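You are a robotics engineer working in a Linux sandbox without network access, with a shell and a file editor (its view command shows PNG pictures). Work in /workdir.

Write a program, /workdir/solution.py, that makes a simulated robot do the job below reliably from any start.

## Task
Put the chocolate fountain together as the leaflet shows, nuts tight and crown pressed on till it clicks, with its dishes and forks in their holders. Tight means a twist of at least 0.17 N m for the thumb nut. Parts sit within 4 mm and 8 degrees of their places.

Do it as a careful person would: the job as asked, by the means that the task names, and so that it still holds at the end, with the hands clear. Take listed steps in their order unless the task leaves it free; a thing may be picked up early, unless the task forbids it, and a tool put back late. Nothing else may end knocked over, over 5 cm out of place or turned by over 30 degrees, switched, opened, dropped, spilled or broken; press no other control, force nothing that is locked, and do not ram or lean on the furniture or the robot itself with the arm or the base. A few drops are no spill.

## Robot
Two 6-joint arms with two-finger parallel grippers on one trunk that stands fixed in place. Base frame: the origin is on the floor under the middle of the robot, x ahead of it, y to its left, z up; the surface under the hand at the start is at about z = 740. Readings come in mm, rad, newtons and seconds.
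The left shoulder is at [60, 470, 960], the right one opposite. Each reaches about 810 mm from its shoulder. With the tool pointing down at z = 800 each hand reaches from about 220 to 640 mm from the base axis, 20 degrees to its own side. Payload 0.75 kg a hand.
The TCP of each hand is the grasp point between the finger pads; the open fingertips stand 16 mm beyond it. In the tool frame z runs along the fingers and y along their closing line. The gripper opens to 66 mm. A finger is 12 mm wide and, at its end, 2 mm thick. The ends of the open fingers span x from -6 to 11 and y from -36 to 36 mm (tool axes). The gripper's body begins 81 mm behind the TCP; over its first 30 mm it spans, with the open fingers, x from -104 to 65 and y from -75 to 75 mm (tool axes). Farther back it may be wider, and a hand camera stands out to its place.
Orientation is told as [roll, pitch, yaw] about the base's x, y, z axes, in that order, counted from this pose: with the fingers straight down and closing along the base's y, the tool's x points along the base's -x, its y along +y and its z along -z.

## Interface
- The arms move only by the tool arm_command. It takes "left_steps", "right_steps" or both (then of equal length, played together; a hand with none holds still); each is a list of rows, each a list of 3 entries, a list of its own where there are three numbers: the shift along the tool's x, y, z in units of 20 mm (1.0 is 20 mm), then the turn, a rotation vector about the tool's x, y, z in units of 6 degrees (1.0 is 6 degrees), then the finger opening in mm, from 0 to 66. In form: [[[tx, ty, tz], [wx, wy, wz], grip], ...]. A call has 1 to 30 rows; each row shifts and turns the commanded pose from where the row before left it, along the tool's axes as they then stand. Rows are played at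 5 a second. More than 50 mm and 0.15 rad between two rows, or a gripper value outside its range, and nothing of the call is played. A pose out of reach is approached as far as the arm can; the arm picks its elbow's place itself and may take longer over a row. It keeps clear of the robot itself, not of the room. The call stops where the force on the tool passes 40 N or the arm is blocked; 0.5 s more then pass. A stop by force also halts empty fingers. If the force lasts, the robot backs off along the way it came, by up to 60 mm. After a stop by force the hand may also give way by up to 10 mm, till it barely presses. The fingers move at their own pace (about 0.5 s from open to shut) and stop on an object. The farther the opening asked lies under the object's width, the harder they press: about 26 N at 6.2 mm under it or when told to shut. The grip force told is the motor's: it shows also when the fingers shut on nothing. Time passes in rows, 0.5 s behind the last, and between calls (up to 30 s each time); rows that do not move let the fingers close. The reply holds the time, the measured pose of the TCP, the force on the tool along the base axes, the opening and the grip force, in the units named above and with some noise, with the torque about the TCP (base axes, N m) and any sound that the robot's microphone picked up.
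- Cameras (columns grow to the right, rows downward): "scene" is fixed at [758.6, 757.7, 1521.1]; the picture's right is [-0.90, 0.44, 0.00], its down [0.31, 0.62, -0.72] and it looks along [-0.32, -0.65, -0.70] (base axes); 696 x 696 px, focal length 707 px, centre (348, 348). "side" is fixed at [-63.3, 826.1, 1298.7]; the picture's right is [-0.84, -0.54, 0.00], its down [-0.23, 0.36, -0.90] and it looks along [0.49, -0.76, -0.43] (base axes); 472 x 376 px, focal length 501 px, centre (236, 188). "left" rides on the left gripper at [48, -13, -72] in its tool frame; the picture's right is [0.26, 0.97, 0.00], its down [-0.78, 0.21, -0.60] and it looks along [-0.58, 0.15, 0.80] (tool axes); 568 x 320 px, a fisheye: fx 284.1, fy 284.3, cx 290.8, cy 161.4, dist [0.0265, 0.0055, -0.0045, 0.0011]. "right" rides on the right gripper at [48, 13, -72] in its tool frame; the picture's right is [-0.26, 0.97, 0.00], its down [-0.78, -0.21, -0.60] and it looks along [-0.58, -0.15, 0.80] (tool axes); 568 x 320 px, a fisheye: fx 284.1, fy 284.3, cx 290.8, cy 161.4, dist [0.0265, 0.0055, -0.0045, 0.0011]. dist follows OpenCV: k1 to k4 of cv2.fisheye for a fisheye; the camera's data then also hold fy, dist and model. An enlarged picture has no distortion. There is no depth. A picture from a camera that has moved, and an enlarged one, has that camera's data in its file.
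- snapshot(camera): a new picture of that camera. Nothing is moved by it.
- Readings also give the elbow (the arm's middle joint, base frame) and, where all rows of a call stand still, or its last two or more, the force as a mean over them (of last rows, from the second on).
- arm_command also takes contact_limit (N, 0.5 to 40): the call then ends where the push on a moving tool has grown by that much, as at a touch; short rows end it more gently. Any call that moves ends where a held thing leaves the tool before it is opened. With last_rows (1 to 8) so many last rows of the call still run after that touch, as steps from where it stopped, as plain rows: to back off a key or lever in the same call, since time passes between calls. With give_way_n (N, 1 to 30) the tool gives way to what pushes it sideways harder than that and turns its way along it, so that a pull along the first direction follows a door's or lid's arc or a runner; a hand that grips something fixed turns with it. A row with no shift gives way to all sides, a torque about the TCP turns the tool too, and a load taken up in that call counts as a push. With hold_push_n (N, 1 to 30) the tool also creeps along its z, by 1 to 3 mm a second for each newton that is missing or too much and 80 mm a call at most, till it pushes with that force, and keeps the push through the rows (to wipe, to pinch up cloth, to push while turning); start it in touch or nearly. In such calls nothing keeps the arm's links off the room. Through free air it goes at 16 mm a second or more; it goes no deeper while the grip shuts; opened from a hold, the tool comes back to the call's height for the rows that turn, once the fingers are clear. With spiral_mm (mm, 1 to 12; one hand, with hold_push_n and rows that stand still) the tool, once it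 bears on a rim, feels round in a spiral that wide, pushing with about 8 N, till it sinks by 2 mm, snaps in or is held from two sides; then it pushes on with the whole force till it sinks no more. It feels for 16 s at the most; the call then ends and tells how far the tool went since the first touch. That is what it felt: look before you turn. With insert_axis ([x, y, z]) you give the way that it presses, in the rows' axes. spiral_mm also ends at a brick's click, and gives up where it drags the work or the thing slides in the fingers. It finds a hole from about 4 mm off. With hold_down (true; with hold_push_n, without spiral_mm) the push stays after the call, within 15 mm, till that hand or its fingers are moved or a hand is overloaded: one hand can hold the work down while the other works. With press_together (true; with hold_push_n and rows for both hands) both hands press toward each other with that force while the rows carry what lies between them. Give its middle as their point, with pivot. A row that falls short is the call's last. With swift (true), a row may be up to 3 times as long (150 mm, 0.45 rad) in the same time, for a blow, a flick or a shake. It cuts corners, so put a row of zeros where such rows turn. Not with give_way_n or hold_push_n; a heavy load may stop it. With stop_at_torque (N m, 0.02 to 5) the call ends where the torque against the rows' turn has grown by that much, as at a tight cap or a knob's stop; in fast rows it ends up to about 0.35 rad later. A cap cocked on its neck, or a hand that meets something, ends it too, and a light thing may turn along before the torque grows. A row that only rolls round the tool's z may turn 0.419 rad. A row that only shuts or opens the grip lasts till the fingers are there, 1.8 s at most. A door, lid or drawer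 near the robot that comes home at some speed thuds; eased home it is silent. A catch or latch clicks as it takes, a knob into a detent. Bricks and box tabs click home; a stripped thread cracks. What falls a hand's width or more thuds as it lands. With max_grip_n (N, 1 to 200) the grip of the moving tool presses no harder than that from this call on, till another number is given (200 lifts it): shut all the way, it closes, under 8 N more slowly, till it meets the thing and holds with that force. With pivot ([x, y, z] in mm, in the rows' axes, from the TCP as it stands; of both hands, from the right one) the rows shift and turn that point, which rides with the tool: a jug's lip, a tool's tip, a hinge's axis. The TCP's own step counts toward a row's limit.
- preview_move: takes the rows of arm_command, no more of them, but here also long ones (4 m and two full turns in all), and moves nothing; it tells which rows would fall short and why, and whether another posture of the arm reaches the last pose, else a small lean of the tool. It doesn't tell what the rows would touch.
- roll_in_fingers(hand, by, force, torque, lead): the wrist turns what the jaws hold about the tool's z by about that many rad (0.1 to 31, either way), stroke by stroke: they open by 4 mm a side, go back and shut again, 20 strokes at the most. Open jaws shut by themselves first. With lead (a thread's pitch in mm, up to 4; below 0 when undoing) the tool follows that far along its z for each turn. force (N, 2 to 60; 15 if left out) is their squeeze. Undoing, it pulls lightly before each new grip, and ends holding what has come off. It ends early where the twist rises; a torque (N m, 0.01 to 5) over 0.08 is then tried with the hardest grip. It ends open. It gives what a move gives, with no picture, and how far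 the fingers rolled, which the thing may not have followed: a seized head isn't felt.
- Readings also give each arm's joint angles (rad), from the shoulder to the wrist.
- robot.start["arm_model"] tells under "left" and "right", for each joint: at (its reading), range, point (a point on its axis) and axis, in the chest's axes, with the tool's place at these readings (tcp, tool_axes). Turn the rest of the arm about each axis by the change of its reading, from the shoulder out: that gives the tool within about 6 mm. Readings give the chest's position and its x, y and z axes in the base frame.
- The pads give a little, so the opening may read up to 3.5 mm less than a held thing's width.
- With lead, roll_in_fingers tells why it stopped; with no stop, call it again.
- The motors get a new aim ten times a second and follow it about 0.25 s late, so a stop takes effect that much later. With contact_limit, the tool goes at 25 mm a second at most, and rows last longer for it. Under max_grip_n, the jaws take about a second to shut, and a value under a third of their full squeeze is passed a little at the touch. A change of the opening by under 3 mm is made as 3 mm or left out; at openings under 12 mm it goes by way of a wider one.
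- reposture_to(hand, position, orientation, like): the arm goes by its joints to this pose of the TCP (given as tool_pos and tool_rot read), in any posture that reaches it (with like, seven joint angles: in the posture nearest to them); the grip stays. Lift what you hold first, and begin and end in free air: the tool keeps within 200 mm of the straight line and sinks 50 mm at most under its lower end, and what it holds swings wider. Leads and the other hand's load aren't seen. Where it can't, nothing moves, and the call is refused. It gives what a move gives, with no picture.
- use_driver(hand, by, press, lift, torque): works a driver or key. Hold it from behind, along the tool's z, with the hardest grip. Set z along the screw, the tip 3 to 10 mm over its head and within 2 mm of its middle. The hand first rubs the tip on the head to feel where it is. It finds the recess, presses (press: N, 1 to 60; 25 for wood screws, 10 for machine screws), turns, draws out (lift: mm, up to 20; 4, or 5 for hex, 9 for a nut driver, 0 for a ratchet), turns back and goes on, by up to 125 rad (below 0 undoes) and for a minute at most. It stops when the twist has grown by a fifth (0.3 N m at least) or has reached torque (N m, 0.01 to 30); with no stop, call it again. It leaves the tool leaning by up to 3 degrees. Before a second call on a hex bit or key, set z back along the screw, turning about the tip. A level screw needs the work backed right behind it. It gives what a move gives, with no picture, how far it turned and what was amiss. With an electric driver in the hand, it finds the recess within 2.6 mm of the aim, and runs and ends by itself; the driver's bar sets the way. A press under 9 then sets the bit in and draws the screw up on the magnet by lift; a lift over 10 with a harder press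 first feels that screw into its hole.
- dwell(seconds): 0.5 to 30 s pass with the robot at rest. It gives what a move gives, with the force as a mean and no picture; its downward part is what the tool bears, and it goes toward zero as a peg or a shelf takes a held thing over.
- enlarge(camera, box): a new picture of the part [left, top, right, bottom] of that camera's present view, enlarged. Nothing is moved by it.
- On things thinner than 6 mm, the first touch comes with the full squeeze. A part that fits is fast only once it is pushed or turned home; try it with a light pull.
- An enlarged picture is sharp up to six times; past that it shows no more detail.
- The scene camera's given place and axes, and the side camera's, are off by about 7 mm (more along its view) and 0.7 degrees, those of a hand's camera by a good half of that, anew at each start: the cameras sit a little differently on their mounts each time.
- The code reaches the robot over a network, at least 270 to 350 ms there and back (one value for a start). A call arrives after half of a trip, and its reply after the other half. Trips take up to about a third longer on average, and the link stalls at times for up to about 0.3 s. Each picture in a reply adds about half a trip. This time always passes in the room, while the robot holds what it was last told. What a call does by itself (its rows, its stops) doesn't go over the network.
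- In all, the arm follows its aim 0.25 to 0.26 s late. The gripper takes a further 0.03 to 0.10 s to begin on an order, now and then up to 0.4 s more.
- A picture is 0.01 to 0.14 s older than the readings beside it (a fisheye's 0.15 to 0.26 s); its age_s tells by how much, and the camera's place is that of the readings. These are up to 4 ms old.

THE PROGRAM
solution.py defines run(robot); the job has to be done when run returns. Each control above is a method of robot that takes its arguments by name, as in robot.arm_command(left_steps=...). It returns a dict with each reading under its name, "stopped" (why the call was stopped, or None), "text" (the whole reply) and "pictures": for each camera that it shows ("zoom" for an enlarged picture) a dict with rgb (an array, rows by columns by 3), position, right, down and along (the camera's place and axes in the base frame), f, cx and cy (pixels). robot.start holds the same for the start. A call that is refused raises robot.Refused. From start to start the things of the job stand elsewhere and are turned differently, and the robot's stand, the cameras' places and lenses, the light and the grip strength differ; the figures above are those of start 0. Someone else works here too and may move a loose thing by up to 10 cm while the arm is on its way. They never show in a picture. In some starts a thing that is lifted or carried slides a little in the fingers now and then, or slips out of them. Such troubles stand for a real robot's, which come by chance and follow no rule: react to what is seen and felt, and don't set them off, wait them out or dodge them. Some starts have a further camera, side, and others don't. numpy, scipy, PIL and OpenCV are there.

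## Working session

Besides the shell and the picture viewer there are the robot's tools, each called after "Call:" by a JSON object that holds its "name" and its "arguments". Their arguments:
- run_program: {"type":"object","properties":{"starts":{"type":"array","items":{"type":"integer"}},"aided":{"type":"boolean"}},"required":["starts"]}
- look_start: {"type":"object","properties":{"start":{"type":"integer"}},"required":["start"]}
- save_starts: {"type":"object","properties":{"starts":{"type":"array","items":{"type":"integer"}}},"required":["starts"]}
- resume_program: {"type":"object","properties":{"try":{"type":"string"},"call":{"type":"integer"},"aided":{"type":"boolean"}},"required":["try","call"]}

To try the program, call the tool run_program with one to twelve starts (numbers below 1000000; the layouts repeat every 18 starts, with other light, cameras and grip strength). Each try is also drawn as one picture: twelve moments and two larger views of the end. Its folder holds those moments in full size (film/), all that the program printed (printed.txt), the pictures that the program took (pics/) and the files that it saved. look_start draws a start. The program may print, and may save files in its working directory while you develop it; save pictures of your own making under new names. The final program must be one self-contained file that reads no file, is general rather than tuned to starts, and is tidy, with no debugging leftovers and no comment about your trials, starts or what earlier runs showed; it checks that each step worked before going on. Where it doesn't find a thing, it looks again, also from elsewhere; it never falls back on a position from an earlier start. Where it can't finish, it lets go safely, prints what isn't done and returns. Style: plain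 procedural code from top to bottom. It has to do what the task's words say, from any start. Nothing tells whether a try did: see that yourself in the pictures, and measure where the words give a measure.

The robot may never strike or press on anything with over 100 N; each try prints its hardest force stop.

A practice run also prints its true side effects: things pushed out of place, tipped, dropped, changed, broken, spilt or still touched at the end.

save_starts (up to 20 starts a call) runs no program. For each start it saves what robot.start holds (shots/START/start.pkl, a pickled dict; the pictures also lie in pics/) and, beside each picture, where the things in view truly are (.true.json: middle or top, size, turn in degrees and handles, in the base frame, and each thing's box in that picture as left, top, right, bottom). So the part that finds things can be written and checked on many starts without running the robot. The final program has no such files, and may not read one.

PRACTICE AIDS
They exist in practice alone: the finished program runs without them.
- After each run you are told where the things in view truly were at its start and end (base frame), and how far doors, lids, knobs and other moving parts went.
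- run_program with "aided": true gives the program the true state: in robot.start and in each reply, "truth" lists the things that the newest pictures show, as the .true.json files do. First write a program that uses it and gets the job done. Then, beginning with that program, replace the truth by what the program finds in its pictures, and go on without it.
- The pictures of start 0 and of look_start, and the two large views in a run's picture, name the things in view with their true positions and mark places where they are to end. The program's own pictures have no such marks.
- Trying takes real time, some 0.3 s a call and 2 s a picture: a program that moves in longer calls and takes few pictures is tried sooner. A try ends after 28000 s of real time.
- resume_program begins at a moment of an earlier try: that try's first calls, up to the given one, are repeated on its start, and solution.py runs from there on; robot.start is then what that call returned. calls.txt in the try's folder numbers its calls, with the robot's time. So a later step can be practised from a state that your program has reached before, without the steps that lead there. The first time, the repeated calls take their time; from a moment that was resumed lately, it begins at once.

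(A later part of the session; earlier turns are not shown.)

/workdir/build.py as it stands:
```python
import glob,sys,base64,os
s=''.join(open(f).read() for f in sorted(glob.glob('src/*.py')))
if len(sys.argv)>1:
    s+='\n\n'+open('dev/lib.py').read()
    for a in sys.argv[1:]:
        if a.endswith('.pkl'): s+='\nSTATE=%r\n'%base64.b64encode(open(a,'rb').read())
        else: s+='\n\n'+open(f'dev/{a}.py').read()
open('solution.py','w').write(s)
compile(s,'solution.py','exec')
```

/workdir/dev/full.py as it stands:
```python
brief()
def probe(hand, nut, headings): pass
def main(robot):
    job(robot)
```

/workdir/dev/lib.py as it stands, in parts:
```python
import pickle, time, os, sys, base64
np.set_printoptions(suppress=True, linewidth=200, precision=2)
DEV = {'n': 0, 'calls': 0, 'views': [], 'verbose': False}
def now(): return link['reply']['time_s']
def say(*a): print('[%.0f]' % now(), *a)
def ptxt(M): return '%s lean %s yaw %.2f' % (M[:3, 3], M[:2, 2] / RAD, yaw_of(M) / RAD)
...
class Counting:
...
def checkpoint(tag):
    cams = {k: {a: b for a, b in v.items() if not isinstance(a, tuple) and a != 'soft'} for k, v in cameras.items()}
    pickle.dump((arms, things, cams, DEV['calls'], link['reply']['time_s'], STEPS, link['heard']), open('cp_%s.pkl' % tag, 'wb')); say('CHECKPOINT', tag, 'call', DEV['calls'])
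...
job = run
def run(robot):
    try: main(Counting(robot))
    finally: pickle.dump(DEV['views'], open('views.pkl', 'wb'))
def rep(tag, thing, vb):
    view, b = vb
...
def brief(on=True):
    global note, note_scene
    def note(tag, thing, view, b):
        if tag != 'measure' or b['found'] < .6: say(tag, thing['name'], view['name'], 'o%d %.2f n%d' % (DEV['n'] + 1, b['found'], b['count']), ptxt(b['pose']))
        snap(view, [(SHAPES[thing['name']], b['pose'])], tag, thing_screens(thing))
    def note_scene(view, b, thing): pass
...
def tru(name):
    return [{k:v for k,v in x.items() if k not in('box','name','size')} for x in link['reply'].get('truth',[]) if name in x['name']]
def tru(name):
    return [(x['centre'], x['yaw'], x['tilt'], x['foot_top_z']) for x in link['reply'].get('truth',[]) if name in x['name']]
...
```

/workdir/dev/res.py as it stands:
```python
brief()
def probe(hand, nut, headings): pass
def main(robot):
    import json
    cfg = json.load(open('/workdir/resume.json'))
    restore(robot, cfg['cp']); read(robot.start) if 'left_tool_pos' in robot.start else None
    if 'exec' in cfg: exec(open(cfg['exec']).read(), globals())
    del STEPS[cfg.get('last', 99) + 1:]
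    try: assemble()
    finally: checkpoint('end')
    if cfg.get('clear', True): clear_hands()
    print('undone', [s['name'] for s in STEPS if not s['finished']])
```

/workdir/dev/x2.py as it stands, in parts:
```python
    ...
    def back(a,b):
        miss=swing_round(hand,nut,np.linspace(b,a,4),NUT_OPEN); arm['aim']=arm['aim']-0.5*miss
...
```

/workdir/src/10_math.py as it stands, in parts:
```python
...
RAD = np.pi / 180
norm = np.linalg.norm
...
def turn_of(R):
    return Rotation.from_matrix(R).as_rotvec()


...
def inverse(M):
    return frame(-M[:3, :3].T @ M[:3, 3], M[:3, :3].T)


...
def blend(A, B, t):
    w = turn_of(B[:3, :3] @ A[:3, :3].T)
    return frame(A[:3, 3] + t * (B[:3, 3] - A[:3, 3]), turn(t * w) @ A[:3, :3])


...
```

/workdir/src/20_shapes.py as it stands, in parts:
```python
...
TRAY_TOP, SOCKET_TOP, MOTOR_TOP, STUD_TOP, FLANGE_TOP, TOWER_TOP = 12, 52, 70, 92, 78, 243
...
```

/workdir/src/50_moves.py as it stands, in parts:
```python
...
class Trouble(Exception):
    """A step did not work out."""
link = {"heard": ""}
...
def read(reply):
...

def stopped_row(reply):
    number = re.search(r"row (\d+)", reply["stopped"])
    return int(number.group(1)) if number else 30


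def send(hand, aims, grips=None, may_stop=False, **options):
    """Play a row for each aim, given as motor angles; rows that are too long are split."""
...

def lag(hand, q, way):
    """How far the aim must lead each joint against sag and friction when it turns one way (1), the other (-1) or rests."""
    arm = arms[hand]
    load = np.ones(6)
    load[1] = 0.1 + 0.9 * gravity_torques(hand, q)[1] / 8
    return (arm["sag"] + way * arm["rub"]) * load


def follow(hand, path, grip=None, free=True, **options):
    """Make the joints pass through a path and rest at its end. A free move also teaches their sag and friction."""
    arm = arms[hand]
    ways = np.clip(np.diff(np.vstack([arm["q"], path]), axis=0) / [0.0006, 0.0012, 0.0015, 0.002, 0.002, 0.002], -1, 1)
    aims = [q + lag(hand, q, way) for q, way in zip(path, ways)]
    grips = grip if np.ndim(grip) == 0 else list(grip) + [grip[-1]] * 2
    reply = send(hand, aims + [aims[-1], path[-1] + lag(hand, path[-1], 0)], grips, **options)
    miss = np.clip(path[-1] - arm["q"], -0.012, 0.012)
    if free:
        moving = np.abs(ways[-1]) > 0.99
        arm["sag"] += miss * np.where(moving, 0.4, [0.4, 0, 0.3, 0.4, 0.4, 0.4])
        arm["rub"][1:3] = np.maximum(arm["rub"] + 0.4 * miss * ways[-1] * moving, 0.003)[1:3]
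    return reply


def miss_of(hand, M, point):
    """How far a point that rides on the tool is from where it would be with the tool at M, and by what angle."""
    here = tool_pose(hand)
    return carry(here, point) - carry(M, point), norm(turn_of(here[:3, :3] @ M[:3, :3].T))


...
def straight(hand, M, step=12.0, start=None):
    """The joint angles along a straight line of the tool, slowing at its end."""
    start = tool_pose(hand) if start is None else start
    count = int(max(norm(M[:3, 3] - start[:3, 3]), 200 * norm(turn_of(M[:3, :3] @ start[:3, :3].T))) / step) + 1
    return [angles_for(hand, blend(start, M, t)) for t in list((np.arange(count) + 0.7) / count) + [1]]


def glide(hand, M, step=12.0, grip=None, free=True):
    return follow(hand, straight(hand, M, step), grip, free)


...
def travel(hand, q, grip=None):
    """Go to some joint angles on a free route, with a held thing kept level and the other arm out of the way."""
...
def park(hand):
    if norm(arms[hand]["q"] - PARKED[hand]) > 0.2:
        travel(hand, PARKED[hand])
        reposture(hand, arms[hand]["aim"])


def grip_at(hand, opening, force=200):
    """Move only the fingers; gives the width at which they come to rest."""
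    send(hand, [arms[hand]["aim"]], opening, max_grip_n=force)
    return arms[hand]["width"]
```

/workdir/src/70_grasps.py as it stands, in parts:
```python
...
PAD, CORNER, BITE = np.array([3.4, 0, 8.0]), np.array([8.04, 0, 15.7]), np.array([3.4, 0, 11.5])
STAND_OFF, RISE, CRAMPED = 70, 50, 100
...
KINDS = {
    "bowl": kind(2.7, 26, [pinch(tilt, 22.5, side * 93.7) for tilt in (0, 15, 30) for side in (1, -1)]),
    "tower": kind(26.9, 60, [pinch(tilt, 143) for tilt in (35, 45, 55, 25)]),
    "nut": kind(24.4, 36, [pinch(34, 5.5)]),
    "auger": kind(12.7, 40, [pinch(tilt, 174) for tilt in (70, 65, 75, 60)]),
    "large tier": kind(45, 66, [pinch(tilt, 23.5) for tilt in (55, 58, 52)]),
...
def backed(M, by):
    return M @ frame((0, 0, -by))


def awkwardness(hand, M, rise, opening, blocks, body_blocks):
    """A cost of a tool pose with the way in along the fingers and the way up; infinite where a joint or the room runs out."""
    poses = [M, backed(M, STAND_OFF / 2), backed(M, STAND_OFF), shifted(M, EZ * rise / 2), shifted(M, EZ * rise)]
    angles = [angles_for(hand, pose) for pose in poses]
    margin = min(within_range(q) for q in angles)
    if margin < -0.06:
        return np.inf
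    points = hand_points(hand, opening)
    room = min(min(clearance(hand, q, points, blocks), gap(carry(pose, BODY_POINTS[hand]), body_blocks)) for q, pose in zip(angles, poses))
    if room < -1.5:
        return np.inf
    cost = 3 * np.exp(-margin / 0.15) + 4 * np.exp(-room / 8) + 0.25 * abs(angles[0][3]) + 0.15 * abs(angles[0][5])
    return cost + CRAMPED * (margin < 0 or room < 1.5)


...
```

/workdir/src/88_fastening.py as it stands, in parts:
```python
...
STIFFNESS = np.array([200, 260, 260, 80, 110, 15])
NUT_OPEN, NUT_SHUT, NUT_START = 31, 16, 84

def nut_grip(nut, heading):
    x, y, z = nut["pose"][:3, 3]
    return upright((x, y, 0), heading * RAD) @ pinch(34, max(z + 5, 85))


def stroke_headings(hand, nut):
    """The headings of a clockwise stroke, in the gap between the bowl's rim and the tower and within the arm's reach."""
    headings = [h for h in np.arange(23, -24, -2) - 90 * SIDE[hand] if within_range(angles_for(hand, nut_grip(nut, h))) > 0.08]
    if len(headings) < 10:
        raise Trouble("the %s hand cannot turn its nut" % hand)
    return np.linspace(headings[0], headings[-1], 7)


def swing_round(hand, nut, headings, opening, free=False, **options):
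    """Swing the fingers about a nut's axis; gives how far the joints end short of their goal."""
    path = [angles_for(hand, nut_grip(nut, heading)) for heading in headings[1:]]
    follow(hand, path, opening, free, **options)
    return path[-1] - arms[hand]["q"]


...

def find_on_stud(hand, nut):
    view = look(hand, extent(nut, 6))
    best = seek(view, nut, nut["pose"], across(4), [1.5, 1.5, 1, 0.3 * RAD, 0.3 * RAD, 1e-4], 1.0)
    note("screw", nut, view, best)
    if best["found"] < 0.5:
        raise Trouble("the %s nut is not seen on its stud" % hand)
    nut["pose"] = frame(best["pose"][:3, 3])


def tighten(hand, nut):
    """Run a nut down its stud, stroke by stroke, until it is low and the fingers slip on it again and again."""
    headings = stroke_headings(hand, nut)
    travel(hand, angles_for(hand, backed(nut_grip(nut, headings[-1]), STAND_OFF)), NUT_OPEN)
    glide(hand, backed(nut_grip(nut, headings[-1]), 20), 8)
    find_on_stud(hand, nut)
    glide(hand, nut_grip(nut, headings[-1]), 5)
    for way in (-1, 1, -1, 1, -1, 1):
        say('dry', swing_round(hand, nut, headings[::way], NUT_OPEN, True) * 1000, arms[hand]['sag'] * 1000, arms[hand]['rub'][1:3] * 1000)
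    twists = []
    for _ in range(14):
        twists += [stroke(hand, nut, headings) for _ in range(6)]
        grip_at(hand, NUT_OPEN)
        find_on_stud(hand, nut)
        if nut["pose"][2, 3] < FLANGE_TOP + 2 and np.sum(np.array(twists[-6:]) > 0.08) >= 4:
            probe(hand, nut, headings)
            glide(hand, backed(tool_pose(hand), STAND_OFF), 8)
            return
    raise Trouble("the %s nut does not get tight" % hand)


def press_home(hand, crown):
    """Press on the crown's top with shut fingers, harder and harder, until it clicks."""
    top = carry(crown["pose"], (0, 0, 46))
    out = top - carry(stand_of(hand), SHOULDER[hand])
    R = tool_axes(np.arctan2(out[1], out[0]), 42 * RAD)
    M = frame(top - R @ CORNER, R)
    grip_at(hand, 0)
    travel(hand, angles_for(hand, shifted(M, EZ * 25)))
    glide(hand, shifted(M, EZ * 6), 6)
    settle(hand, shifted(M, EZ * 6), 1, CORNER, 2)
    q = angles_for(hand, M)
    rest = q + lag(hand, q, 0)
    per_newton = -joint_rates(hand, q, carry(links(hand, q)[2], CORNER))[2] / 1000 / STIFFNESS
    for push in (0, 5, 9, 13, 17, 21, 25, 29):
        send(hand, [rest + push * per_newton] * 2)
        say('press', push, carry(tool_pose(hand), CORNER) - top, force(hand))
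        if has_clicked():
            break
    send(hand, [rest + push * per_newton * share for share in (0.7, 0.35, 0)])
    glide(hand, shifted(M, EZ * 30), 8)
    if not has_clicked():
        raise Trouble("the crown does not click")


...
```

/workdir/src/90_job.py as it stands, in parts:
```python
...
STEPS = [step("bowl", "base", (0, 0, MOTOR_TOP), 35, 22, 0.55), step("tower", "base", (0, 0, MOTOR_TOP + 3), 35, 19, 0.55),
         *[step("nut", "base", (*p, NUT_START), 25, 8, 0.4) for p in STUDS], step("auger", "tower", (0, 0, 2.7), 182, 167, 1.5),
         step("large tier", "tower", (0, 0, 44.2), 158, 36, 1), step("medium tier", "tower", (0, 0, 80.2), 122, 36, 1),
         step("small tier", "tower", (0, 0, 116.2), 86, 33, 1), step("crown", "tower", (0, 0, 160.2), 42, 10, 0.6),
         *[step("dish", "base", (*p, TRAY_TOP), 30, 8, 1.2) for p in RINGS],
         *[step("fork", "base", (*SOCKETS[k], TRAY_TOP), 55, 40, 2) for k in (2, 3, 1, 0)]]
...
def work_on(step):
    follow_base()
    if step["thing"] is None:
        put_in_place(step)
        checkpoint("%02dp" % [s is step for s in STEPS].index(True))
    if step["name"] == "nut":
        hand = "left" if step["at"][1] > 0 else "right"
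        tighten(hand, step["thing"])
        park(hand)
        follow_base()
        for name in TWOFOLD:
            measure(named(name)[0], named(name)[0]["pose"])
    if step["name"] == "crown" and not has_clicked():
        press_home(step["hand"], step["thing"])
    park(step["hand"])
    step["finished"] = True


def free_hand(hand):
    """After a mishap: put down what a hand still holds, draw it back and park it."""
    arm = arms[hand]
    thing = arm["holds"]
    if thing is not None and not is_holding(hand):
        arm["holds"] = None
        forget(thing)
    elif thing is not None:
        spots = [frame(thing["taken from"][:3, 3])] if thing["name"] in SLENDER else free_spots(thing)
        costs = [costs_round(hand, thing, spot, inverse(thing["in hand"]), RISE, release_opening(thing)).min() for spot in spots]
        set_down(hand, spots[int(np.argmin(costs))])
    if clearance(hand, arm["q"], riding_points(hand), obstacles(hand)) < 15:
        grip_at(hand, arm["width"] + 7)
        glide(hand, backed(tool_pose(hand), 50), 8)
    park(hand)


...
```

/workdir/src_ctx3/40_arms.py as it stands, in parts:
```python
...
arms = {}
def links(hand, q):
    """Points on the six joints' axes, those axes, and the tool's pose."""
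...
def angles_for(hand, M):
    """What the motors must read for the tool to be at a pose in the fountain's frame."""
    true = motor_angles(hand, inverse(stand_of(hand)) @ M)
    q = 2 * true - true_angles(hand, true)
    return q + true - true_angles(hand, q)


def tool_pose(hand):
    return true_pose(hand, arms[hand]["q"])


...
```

```bash
cd /workdir && python3 - <<'E'
p='src/88_fastening.py';s=open(p).read()
a=s.index('def swing_round');b=s.index('def find_on_stud')
s=s[:a]+'''def swing_round(hand, nut, headings, opening, free=False):
    """Swing the fingers about a nut's axis; gives how far the joints end short of their goal."""
    path = [angles_for(hand, nut_grip(nut, heading)) for heading in headings[1:]]
    follow(hand, path, opening, free, rest=False)
    return path[-1] - arms[hand]["q"]


def stroke(hand, nut, headings, firm):
    """Open, swing back, grip the nut and swing it on, only a short way if it is firm; gives the twist at the wrist."""
    headings = headings[-3:] if firm else headings
    miss = swing_round(hand, nut, headings[::-1], NUT_OPEN)
    arms[hand]["aim"] = arms[hand]["aim"] - 0.4 * miss
    m0 = miss_of(hand, nut_grip(nut, headings[0]), CORNER)[0]
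    if firm:
        grip_at(hand, NUT_SHUT)
    end = swing_round(hand, nut, headings, NUT_SHUT)
    twist = -np.dot(link["reply"][hand + "_wrist_torque"], tool_pose(hand)[:3, 2])
    say('stroke', m0, miss_of(hand, nut_grip(nut, headings[-1]), CORNER)[0], 'w', arms[hand]['width'], 'lag %.1f tw %.2f' % (end[5] * 1000, twist), firm, [x[1] for x in tru('nut') if x[0][2] > 800])
    if abs(arms[hand]["width"] - KINDS["nut"]["width"]) > 3.5:
        raise Trouble("the %s hand has lost hold of its nut" % hand)
    return twist


'''+s[b:]
a=s.index('def tighten');b=s.index('def press_home')
s=s[:a]+'''def tighten(hand, nut):
    """Run a nut down its stud, stroke by stroke, until it is low and the wrist feels the twist of a tight nut."""
    headings = stroke_headings(hand, nut)
    travel(hand, angles_for(hand, backed(nut_grip(nut, headings[-1]), STAND_OFF)), NUT_OPEN)
    glide(hand, backed(nut_grip(nut, headings[-1]), 20), 8)
    find_on_stud(hand, nut)
    glide(hand, nut_grip(nut, headings[-1]), 5)
    for way in (-1, 1) * 3:
        swing_round(hand, nut, headings[::way], NUT_OPEN, True)
    twists = [0]
    for _ in range(15):
        for _ in range(6):
            twists.append(stroke(hand, nut, headings, twists[-1] > 0.11))
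        grip_at(hand, NUT_OPEN)
        find_on_stud(hand, nut)
        if nut["pose"][2, 3] < FLANGE_TOP + 2 and np.median(twists[-5:]) > TIGHT:
            glide(hand, backed(tool_pose(hand), STAND_OFF), 8)
            return
    raise Trouble("the %s nut does not get tight" % hand)


'''+s[b:]
s=s.replace("NUT_OPEN, NUT_SHUT, NUT_START = 31, 16, 84","NUT_OPEN, NUT_SHUT, NUT_START, TIGHT = 31, 16, 84, 0.18")
open(p,'w').write(s)

p='src/50_moves.py';s=open(p).read()
a=s.index('def follow(');b=s.index('    miss = np.clip(path')
s=s[:a]+'''def follow(hand, path, grip=None, free=True, rest=True):
    """Make the joints pass through a path and rest at its end. A free move also teaches their sag and friction."""
    arm = arms[hand]
    ways = np.clip(np.diff(np.vstack([arm["q"], path]), axis=0) / [0.0006, 0.0012, 0.0015, 0.002, 0.002, 0.002], -1, 1)
    aims = [q + lag(hand, q, way) for q, way in zip(path, ways)]
    send(hand, aims + [aims[-1], path[-1] + lag(hand, path[-1], 0)] * rest, grip)
'''+s[b:]
s=s.replace('''0.003)[1:3]
    return reply
''','''0.003)[1:3]
''').replace("    return follow(hand, straight(hand, M, step), grip, free)","    follow(hand, straight(hand, M, step), grip, free)")
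a=s.index('def stopped_row');b=s.index('def lag(')
s=s[:a]+'''def send(hand, aims, grip=None):
    """Play a row for each aim, given as motor angles; rows that are too long are split."""
    arm = arms[hand]
    grip = float(arm["grip"] if grip is None else np.clip(grip, 0, 66))
    rows, here = [], links(hand, arm["aim"])[2]
    for q in aims:
        goal, start = links(hand, q)[2], here
        step = inverse(start) @ goal
        count = int(max(norm(step[:3, 3]) / 49, norm(turn_of(step[:3, :3])) / 0.147)) + 1
        for k in range(count):
            there = blend(start, goal, (k + 1) / count)
            step, here = inverse(here) @ there, there
            rows.append([(step[:3, 3] / 20).tolist(), (turn_of(step[:3, :3]) / (6 * RAD)).tolist(), grip])
    arm["aim"], arm["grip"] = np.array(aims[-1]), grip
    for k in range(0, len(rows), 30):
        reply = read(link["robot"].arm_command(**{hand + "_steps": rows[k:k + 30]}))
        if reply["stopped"]:
            arm["aim"] = arm["q"] + lag(hand, arm["q"], 0)
            raise Trouble("the %s arm was %s" % (hand, reply["stopped"]))


'''+s[b:]
s=s.replace('''def grip_at(hand, opening, force=200):''','def grip_at(hand, opening):').replace(", opening, max_grip_n=force)",", opening)")
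open(p,'w').write(s)
open('dev/x3.py','w').write('''
glide('left', backed(tool_pose('left'), STAND_OFF), 8); park('left')
''')
s=open('dev/res.py').read()
s=s.replace("def probe(hand, nut, headings): pass\n","")
s=s.replace("    del STEPS","    DEV['troubles'] = cfg.get('troubles', 0)\n    del STEPS")
open('dev/res.py','w').write(s)
open('dev/full.py','w').write('''brief()
def main(robot):
    DEV['troubles'] = 3
    job(robot)
''')
s=open('dev/lib.py').read()
s=s.replace("def say(*a): print('[%.0f]' % now(), *a)",'''class Enough(BaseException): pass
def say(*a):
    print('[%.0f]' % now(), *a)
    if a[0] == 'TROUBLE':
        DEV['troubles'] = DEV.get('troubles', 99) - 1
        if DEV['troubles'] < 0: checkpoint('trouble'); raise Enough''')
s=s.replace("    try: main(Counting(robot))\n","    try: main(Counting(robot))\n    except Enough: print('ENOUGH')\n")
open('dev/lib.py','w').write(s)
E
grep -n "^import re\|re\.\(search\|match\)" src/*.py; sed -i 's/^import pickle, time, os, sys, base64/import pickle, time, os, sys, base64, re/' dev/lib.py; sed -i '/^import re$/d' src/10_math.py
echo '{"cp":"/workdir/runs/030_start0/cp_probe.pkl","exec":"/workdir/dev/x3.py"}' > resume.json; python3 build.py res
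```

```text
src/10_math.py:2:import re
```

Call:
{"name": "resume_program", "arguments": {"try": "runs/030_start0", "call": 277, "aided": true}}

```text
start 0: the program ran to its end; ended at 832 s after 164 calls; force stops 0; side effects: cf nut is still touched; picture: runs/032_start0/film.png
truly, at the start (base frame, mm): fountain bowl middle [549.0, 384.0, 770.0], turned 89.0 degrees; fountain tower middle [319.0, 385.0, 837.0], turned -104.0 degrees; fountain auger middle [660.0, -30.0, 845.0], turned -90.0 degrees; large fountain tier middle [581.0, -239.0, 769.0], turned -93.0 degrees; medium fountain tier middle [602.0, -394.0, 769.0], turned -155.0 degrees; small fountain tier middle [425.0, -227.0, 769.0], turned 113.0 degrees; sprinkle dish middle [350.0, -40.0, 770.0], turned -90.0 degrees; sprinkle dish middle [306.0, -235.0, 770.0], turned 94.0 degrees; dipping fork middle [658.0, 208.0, 831.0], turned -90.0 degrees; dipping fork middle [660.0, 150.0, 831.0], turned -90.0 degrees; dipping fork middle [658.0, 88.0, 831.0], turned -90.0 degrees; dipping fork middle [659.0, 28.0, 831.0], turned -90.0 degrees; thumb nut middle [292.0, 195.0, 753.0], turned 79.0 degrees; thumb nut middle [308.0, 245.0, 759.0], turned -57.0 degrees; fountain crown middle [369.0, 241.0, 775.0], turned -37.0 degrees; fountain base middle [515.0, 30.0, 798.0], turned -90.0 degrees
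truly, at the end (base frame, mm): fountain bowl middle [514.0, 34.0, 840.0], turned 92.0 degrees; fountain tower middle [514.0, 34.0, 910.0], turned -89.0 degrees; fountain auger middle [661.0, -30.0, 845.0], turned -90.0 degrees; large fountain tier middle [582.0, -239.0, 769.0], turned -93.0 degrees; medium fountain tier middle [603.0, -394.0, 769.0], turned -155.0 degrees; small fountain tier middle [426.0, -227.0, 769.0], turned 113.0 degrees; sprinkle dish middle [351.0, -40.0, 770.0], turned -90.0 degrees; sprinkle dish middle [307.0, -235.0, 770.0], turned 94.0 degrees; dipping fork middle [659.0, 205.0, 831.0], turned -96.0 degrees; dipping fork middle [661.0, 150.0, 831.0], turned -90.0 degrees; dipping fork middle [659.0, 85.0, 831.0], turned -96.0 degrees; dipping fork middle [659.0, 25.0, 831.0], turned -96.0 degrees; thumb nut middle [292.0, 195.0, 753.0], turned 79.0 degrees; thumb nut middle [513.0, 89.0, 837.0], turned 164.0 degrees; fountain crown middle [370.0, 241.0, 775.0], turned -37.0 degrees; fountain base middle [514.0, 33.0, 798.0], turned -89.0 degrees
] screw nut left o5 0.91 n148 [-2.7  57.32 78.11] lean [-0.02  0.  ] yaw -0.00
[734] stroke [-0.54 -0.12 -1.04] [-3.38 -7.13 -0.34] w 23.1 lag 17.1 tw 0.16 False [165.0]
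[738] stroke [-0.17  0.71  0.89] [-0.32 -1.75  0.92] w 23.8 lag 19.6 tw 0.14 True [165.0]
[742] stroke [-0.87  0.04  0.39] [-0.92 -2.18  0.3 ] w 23.8 lag 16.5 tw 0.19 True [165.0]
[746] stroke [ 0.01  0.21 -0.31] [-0.7  -2.22 -0.19] w 24.0 lag 13.5 tw 0.16 True [165.0]
[750] stroke [-0.28 -0.47  0.91] [-1.05 -2.78  0.72] w 23.8 lag 16.6 tw 0.18 True [165.0]
[754] stroke [0.62 0.51 0.59] [-0.79 -2.42  0.12] w 23.8 lag 15.2 tw 0.15 True [165.0]
[756] screw nut left o6 0.90 n151 [-2.88 57.53 78.24] lean [0. 0.] yaw -0.00
[761] stroke [ 1.08 -0.38 -0.2 ] [-0.38 -2.42 -0.47] w 24.0 lag 15.3 tw 0.11 True [165.0]
[766] stroke [-1.16 -0.6  -1.53] [-3.4  -7.03 -1.25] w 22.9 lag 14.9 tw 0.14 False [165.0]
[770] stroke [0.39 0.12 0.48] [-0.79 -2.45  0.33] w 23.8 lag 10.2 tw 0.18 True [165.0]
[773] stroke [-0.03 -0.18  0.  ] [-1.14 -2.23  0.  ] w 24.0 lag 15.0 tw 0.16 True [164.0]
[777] stroke [0.17 0.02 0.69] [-0.72 -2.01  0.22] w 24.0 lag 14.2 tw 0.17 True [164.0]
[781] stroke [-0.67 -0.31 -0.11] [-1.13 -2.66  0.53] w 24.0 lag 11.8 tw 0.14 True [164.0]
[784] screw nut left o7 0.89 n151 [-3.21 57.82 78.26] lean [0.   0.01] yaw -0.00
[788] stroke [ 0.54  1.52 -0.03] [ 0.26 -1.29  0.01] w 24.0 lag 14.4 tw 0.15 True [164.0]
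[793] stroke [-0.1   0.61  0.59] [-0.5  -1.58  0.4 ] w 23.8 lag 20.0 tw 0.20 True [164.0]
[796] stroke [-0.36 -0.2   0.77] [-0.83 -2.5   0.61] w 24.0 lag 16.2 tw 0.20 True [164.0]
[800] stroke [-0.59 -0.91  0.19] [-1.49 -3.18  0.12] w 23.8 lag 13.9 tw 0.11 True [164.0]
[805] stroke [ 0.06 -0.39 -1.14] [-3.24 -7.3  -0.94] w 22.7 lag 13.2 tw 0.17 False [164.0]
[808] stroke [ 0.42  0.13 -0.21] [-0.71 -2.39 -0.2 ] w 24.0 lag 20.1 tw 0.15 True [164.0]
[811] screw nut left o8 0.89 n151 [-3.37 58.08 78.23] lean [-0.01 -0.  ] yaw -0.00
[816] stroke [ 0.46 -0.55 -0.3 ] [-0.78 -2.82  0.12] w 24.0 lag 14.8 tw 0.11 True [164.0]
[820] stroke [-0.71  0.13  0.47] [-0.53 -1.68  0.71] w 24.0 lag 13.9 tw 0.11 True [164.0]
[824] stroke [-0.74  0.4  -0.46] [-3.55 -6.7   0.15] w 22.9 lag 14.6 tw 0.23 False [164.0]
[828] stroke [-0.24  0.38  1.29] [-1.27 -2.17  1.09] w 24.0 lag 16.7 tw 0.10 True [164.0]
[832] TROUBLE the left arm was stopped in row 6 (left hand): the held thing left the tool; the commanded pose is now the measured one
[832] CHECKPOINT trouble call 441
[832] CHECKPOINT end call 441
ENOUGH
```

```bash
cd /workdir && python3 - <<'E'
p='src/88_fastening.py';s=open(p).read()
a=s.index('def stroke(hand');b=s.index('def find_on_stud')
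s=s[:a]+'''def stroke(hand, nut, back, forth):
    """Open and swing back, then grip the nut and swing it on; gives the twist that the wrist feels at the end."""
    miss = swing_round(hand, nut, back, NUT_OPEN)
    arms[hand]["aim"] = arms[hand]["aim"] - 0.3 * miss
    m0 = miss_of(hand, nut_grip(nut, back[-1]), CORNER)[0]
    end = swing_round(hand, nut, forth, NUT_SHUT)
    twist = -np.dot(link["reply"][hand + "_wrist_torque"], tool_pose(hand)[:3, 2])
    say('stroke', m0, miss_of(hand, nut_grip(nut, forth[-1]), CORNER)[0], 'w', arms[hand]['width'], 'lag %.1f tw %.2f' % (end[5] * 1000, twist), [x[1] for x in tru('nut') if x[0][2] > 800])
    if abs(arms[hand]["width"] - KINDS["nut"]["width"]) > 3.5:
        raise Trouble("the %s hand has lost hold of its nut" % hand)
    return twist


'''+s[b:]
a=s.index('    twists = [0]');b=s.index('def press_home')
s=s[:a]+'''    twists, loaded = [], 0
    for _ in range(22):
        low, at = nut["pose"][2, 3] < FLANGE_TOP + 1.5, 6
        for start, end in [(0, 3), (1, 4), (2, 5), (3, 6)] if low else [(0, 6)] * 6:
            twists.append(stroke(hand, nut, headings[start:at + 1][::-1], headings[start:end + 1]))
            at = end
        grip_at(hand, NUT_OPEN)
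        find_on_stud(hand, nut)
        loaded = loaded + 1 if low and np.mean(twists[-4:]) > 0.1 else 0
        tight = loaded >= 2 and sorted(twists[-8:])[-2] > TIGHT
        if tight or loaded >= 6:
            glide(hand, backed(tool_pose(hand), STAND_OFF), 8)
            return tight
    raise Trouble("the %s nut does not run down its stud" % hand)


'''+s[b:]
s=s.replace('''until it is low and the wrist feels the twist of a tight nut."""''','''at last with short ones till the fingers slip; tells whether it felt tight."""''')
open(p,'w').write(s)
p='src/90_job.py';s=open(p).read()
s=s.replace('''        tighten(hand, step["thing"])
''','''        if not tighten(hand, step["thing"]):
            print("The %s nut is as tight as the fingers can make it, which may be too little." % hand)
''').replace('grip_at(hand, arm["width"] + 7)','grip_at(hand, max(arm["width"] + 7, 33))')
open(p,'w').write(s)
E
python3 build.py res
```

```text
(no output)
```

Call:
{"name": "resume_program", "arguments": {"try": "runs/030_start0", "call": 277, "aided": true}}

```text
start 0: the program ran to its end; ended at 2000 s after 754 calls; force stops 0; side effects: none; picture: runs/033_start0/film.png
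truly, at the start (base frame, mm): fountain bowl middle [549.0, 384.0, 770.0], turned 89.0 degrees; fountain tower middle [319.0, 385.0, 837.0], turned -104.0 degrees; fountain auger middle [660.0, -30.0, 845.0], turned -90.0 degrees; large fountain tier middle [581.0, -239.0, 769.0], turned -93.0 degrees; medium fountain tier middle [602.0, -394.0, 769.0], turned -155.0 degrees; small fountain tier middle [425.0, -227.0, 769.0], turned 113.0 degrees; sprinkle dish middle [350.0, -40.0, 770.0], turned -90.0 degrees; sprinkle dish middle [306.0, -235.0, 770.0], turned 94.0 degrees; dipping fork middle [658.0, 208.0, 831.0], turned -90.0 degrees; dipping fork middle [660.0, 150.0, 831.0], turned -90.0 degrees; dipping fork middle [658.0, 88.0, 831.0], turned -90.0 degrees; dipping fork middle [659.0, 28.0, 831.0], turned -90.0 degrees; thumb nut middle [292.0, 195.0, 753.0], turned 79.0 degrees; thumb nut middle [308.0, 245.0, 759.0], turned -57.0 degrees; fountain crown middle [369.0, 241.0, 775.0], turned -37.0 degrees; fountain base middle [515.0, 30.0, 798.0], turned -90.0 degrees
truly, at the end (base frame, mm): fountain bowl middle [508.0, 24.0, 840.0], turned 90.0 degrees; fountain tower middle [507.0, 24.0, 910.0], turned -91.0 degrees; fountain auger middle [507.0, 25.0, 921.0], turned -121.0 degrees; large fountain tier middle [507.0, 24.0, 886.0], turned -4.0 degrees; medium fountain tier middle [508.0, 24.0, 922.0], turned -80.0 degrees; small fountain tier middle [508.0, 25.0, 958.0], turned 171.0 degrees; sprinkle dish middle [513.0, 175.0, 782.0], turned -122.0 degrees; sprinkle dish middle [504.0, -128.0, 782.0], turned -148.0 degrees; dipping fork middle [445.0, -100.0, 843.0], turned -93.0 degrees; dipping fork middle [566.0, -107.0, 843.0], turned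 173.0 degrees; dipping fork middle [657.0, 84.0, 831.0], turned -97.0 degrees; dipping fork middle [657.0, 24.0, 831.0], turned -97.0 degrees; thumb nut middle [506.0, -33.0, 837.0], turned -29.0 degrees; thumb nut middle [509.0, 79.0, 837.0], turned 164.0 degrees; fountain crown middle [507.0, 24.0, 1008.0], turned 35.0 degrees; fountain base middle [508.0, 23.0, 798.0], turned -91.0 degrees
5.92   14.4 ] lean [-1.93 -1.68] yaw -60.14
[1869] MEASURED fork [ 0.73 -1.31  1.58] [-1.67 -1.09] True
[1869] CHECKPOINT 11p call 966
[1878] CHECKPOINT 11 call 968
[1878] BASE 0.78 687 [ 0.06 -0.02 -0.  ] lean [-0. -0.] yaw 0.01
[1878] PLAN fork left direct 1.1 [147.52 190.67  -0.  ] [ -64. -124.   12.]
[1878] lean fork scene o223 0.88 n123 [147.97 190.58   0.04] lean [-2.01 -4.38] yaw -0.06
[1878] lean fork side o224 0.96 n67 [147.77 190.96  -0.04] lean [-1.44 -5.08] yaw -0.03
[1900] close fork left o225 0.77 n94 [147.19 189.68   0.35] lean [-1.88 -4.46] yaw -0.06
[1903] close fork left o226 0.85 n98 [147.11 189.34   0.78] lean [-1.9  -4.26] yaw -0.05
[1911] miss [ 0.55 -0.33 -0.06] width 10.8
[1914] held fork left o227 0.81 n60 [151.33 187.31  51.18] lean [-3.26 -3.19] yaw -0.02
[1926] held fork left o228 0.82 n59 [ -64.17 -124.74   66.64] lean [-0.3   0.22] yaw 5.20
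[1926] MEASURED fork [-2.79  0.74 55.29] [ 1.37 -0.81] True
[1933] MEASURED fork [ 0.38  0.51 46.32] [-0.02  0.  ] True
[1939] peck aim [0. 0.] hover [ 0.58  0.71 42.41] got [ 0.53  0.73 32.36] [ 1.5 -2.5  0.4]
[1942] MEASURED fork [ 2.02 -1.77  2.42] [-0.66 -0.13] True
[1946] MEASURED fork [ 1.97 -1.61  2.11] [0.05 0.21] True
[1952] held fork left o241 0.83 n56 [ -67.33 -121.72   62.87] lean [ 1.21 -0.51] yaw 5.14
[1952] MEASURED fork [-1.44  1.52 51.3 ] [ 0.78 -0.4 ] True
[1957] MEASURED fork [ 0.52 -0.26 44.76] [-0.27  0.09] True
[1962] peck aim [0. 0.] hover [ 0.52 -0.26 44.76] got [-1.03  0.29 32.82] [-0.3  1.3 -1.2]
[1965] MEASURED fork [ 0.04 -1.68  0.3 ] [-0.14  0.15] True
[1972] measure fork scene o251 0.03 n35 [ -63.93 -126.13   12.92] lean [-0.2  -0.92] yaw 4.82
[1972] measure fork side o252 0.25 n64 [ -64.61 -126.06   12.36] lean [0.01 0.18] yaw 4.82
[1972] measure fork left o253 0.19 n87 [ -64.34 -125.55   12.75] lean [-0.89  1.13] yaw 4.83
[1972] MEASURED fork [ 0.04 -1.68  0.3 ] [-0.14  0.15] False
[1972] CHECKPOINT 12p call 1022
[1984] CHECKPOINT 12 call 1025
[1984] BASE 0.78 686 [-0.03  0.01 -0.  ] lean [-0. -0.] yaw -0.00
[1984] PLAN fork left direct 1.7 [150.52  70.7   -0.  ] [-64. 124.  12.]
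[1984] lean fork scene o254 0.76 n122 [150.94  70.65   0.  ] lean [-1.58 -1.34] yaw -0.02
[1984] lean fork side o255 0.84 n68 [150.76  71.01  -0.07] lean [-1.48 -5.16] yaw -0.02
[1999] close fork left o256 0.42 n94 [148.54  67.52   1.42] lean [-2.3  -2.68] yaw -0.06
[1999] TROUBLE the fork is not where it was
[1999] CHECKPOINT trouble call 1031
[1999] CHECKPOINT end call 1031
ENOUGH
```

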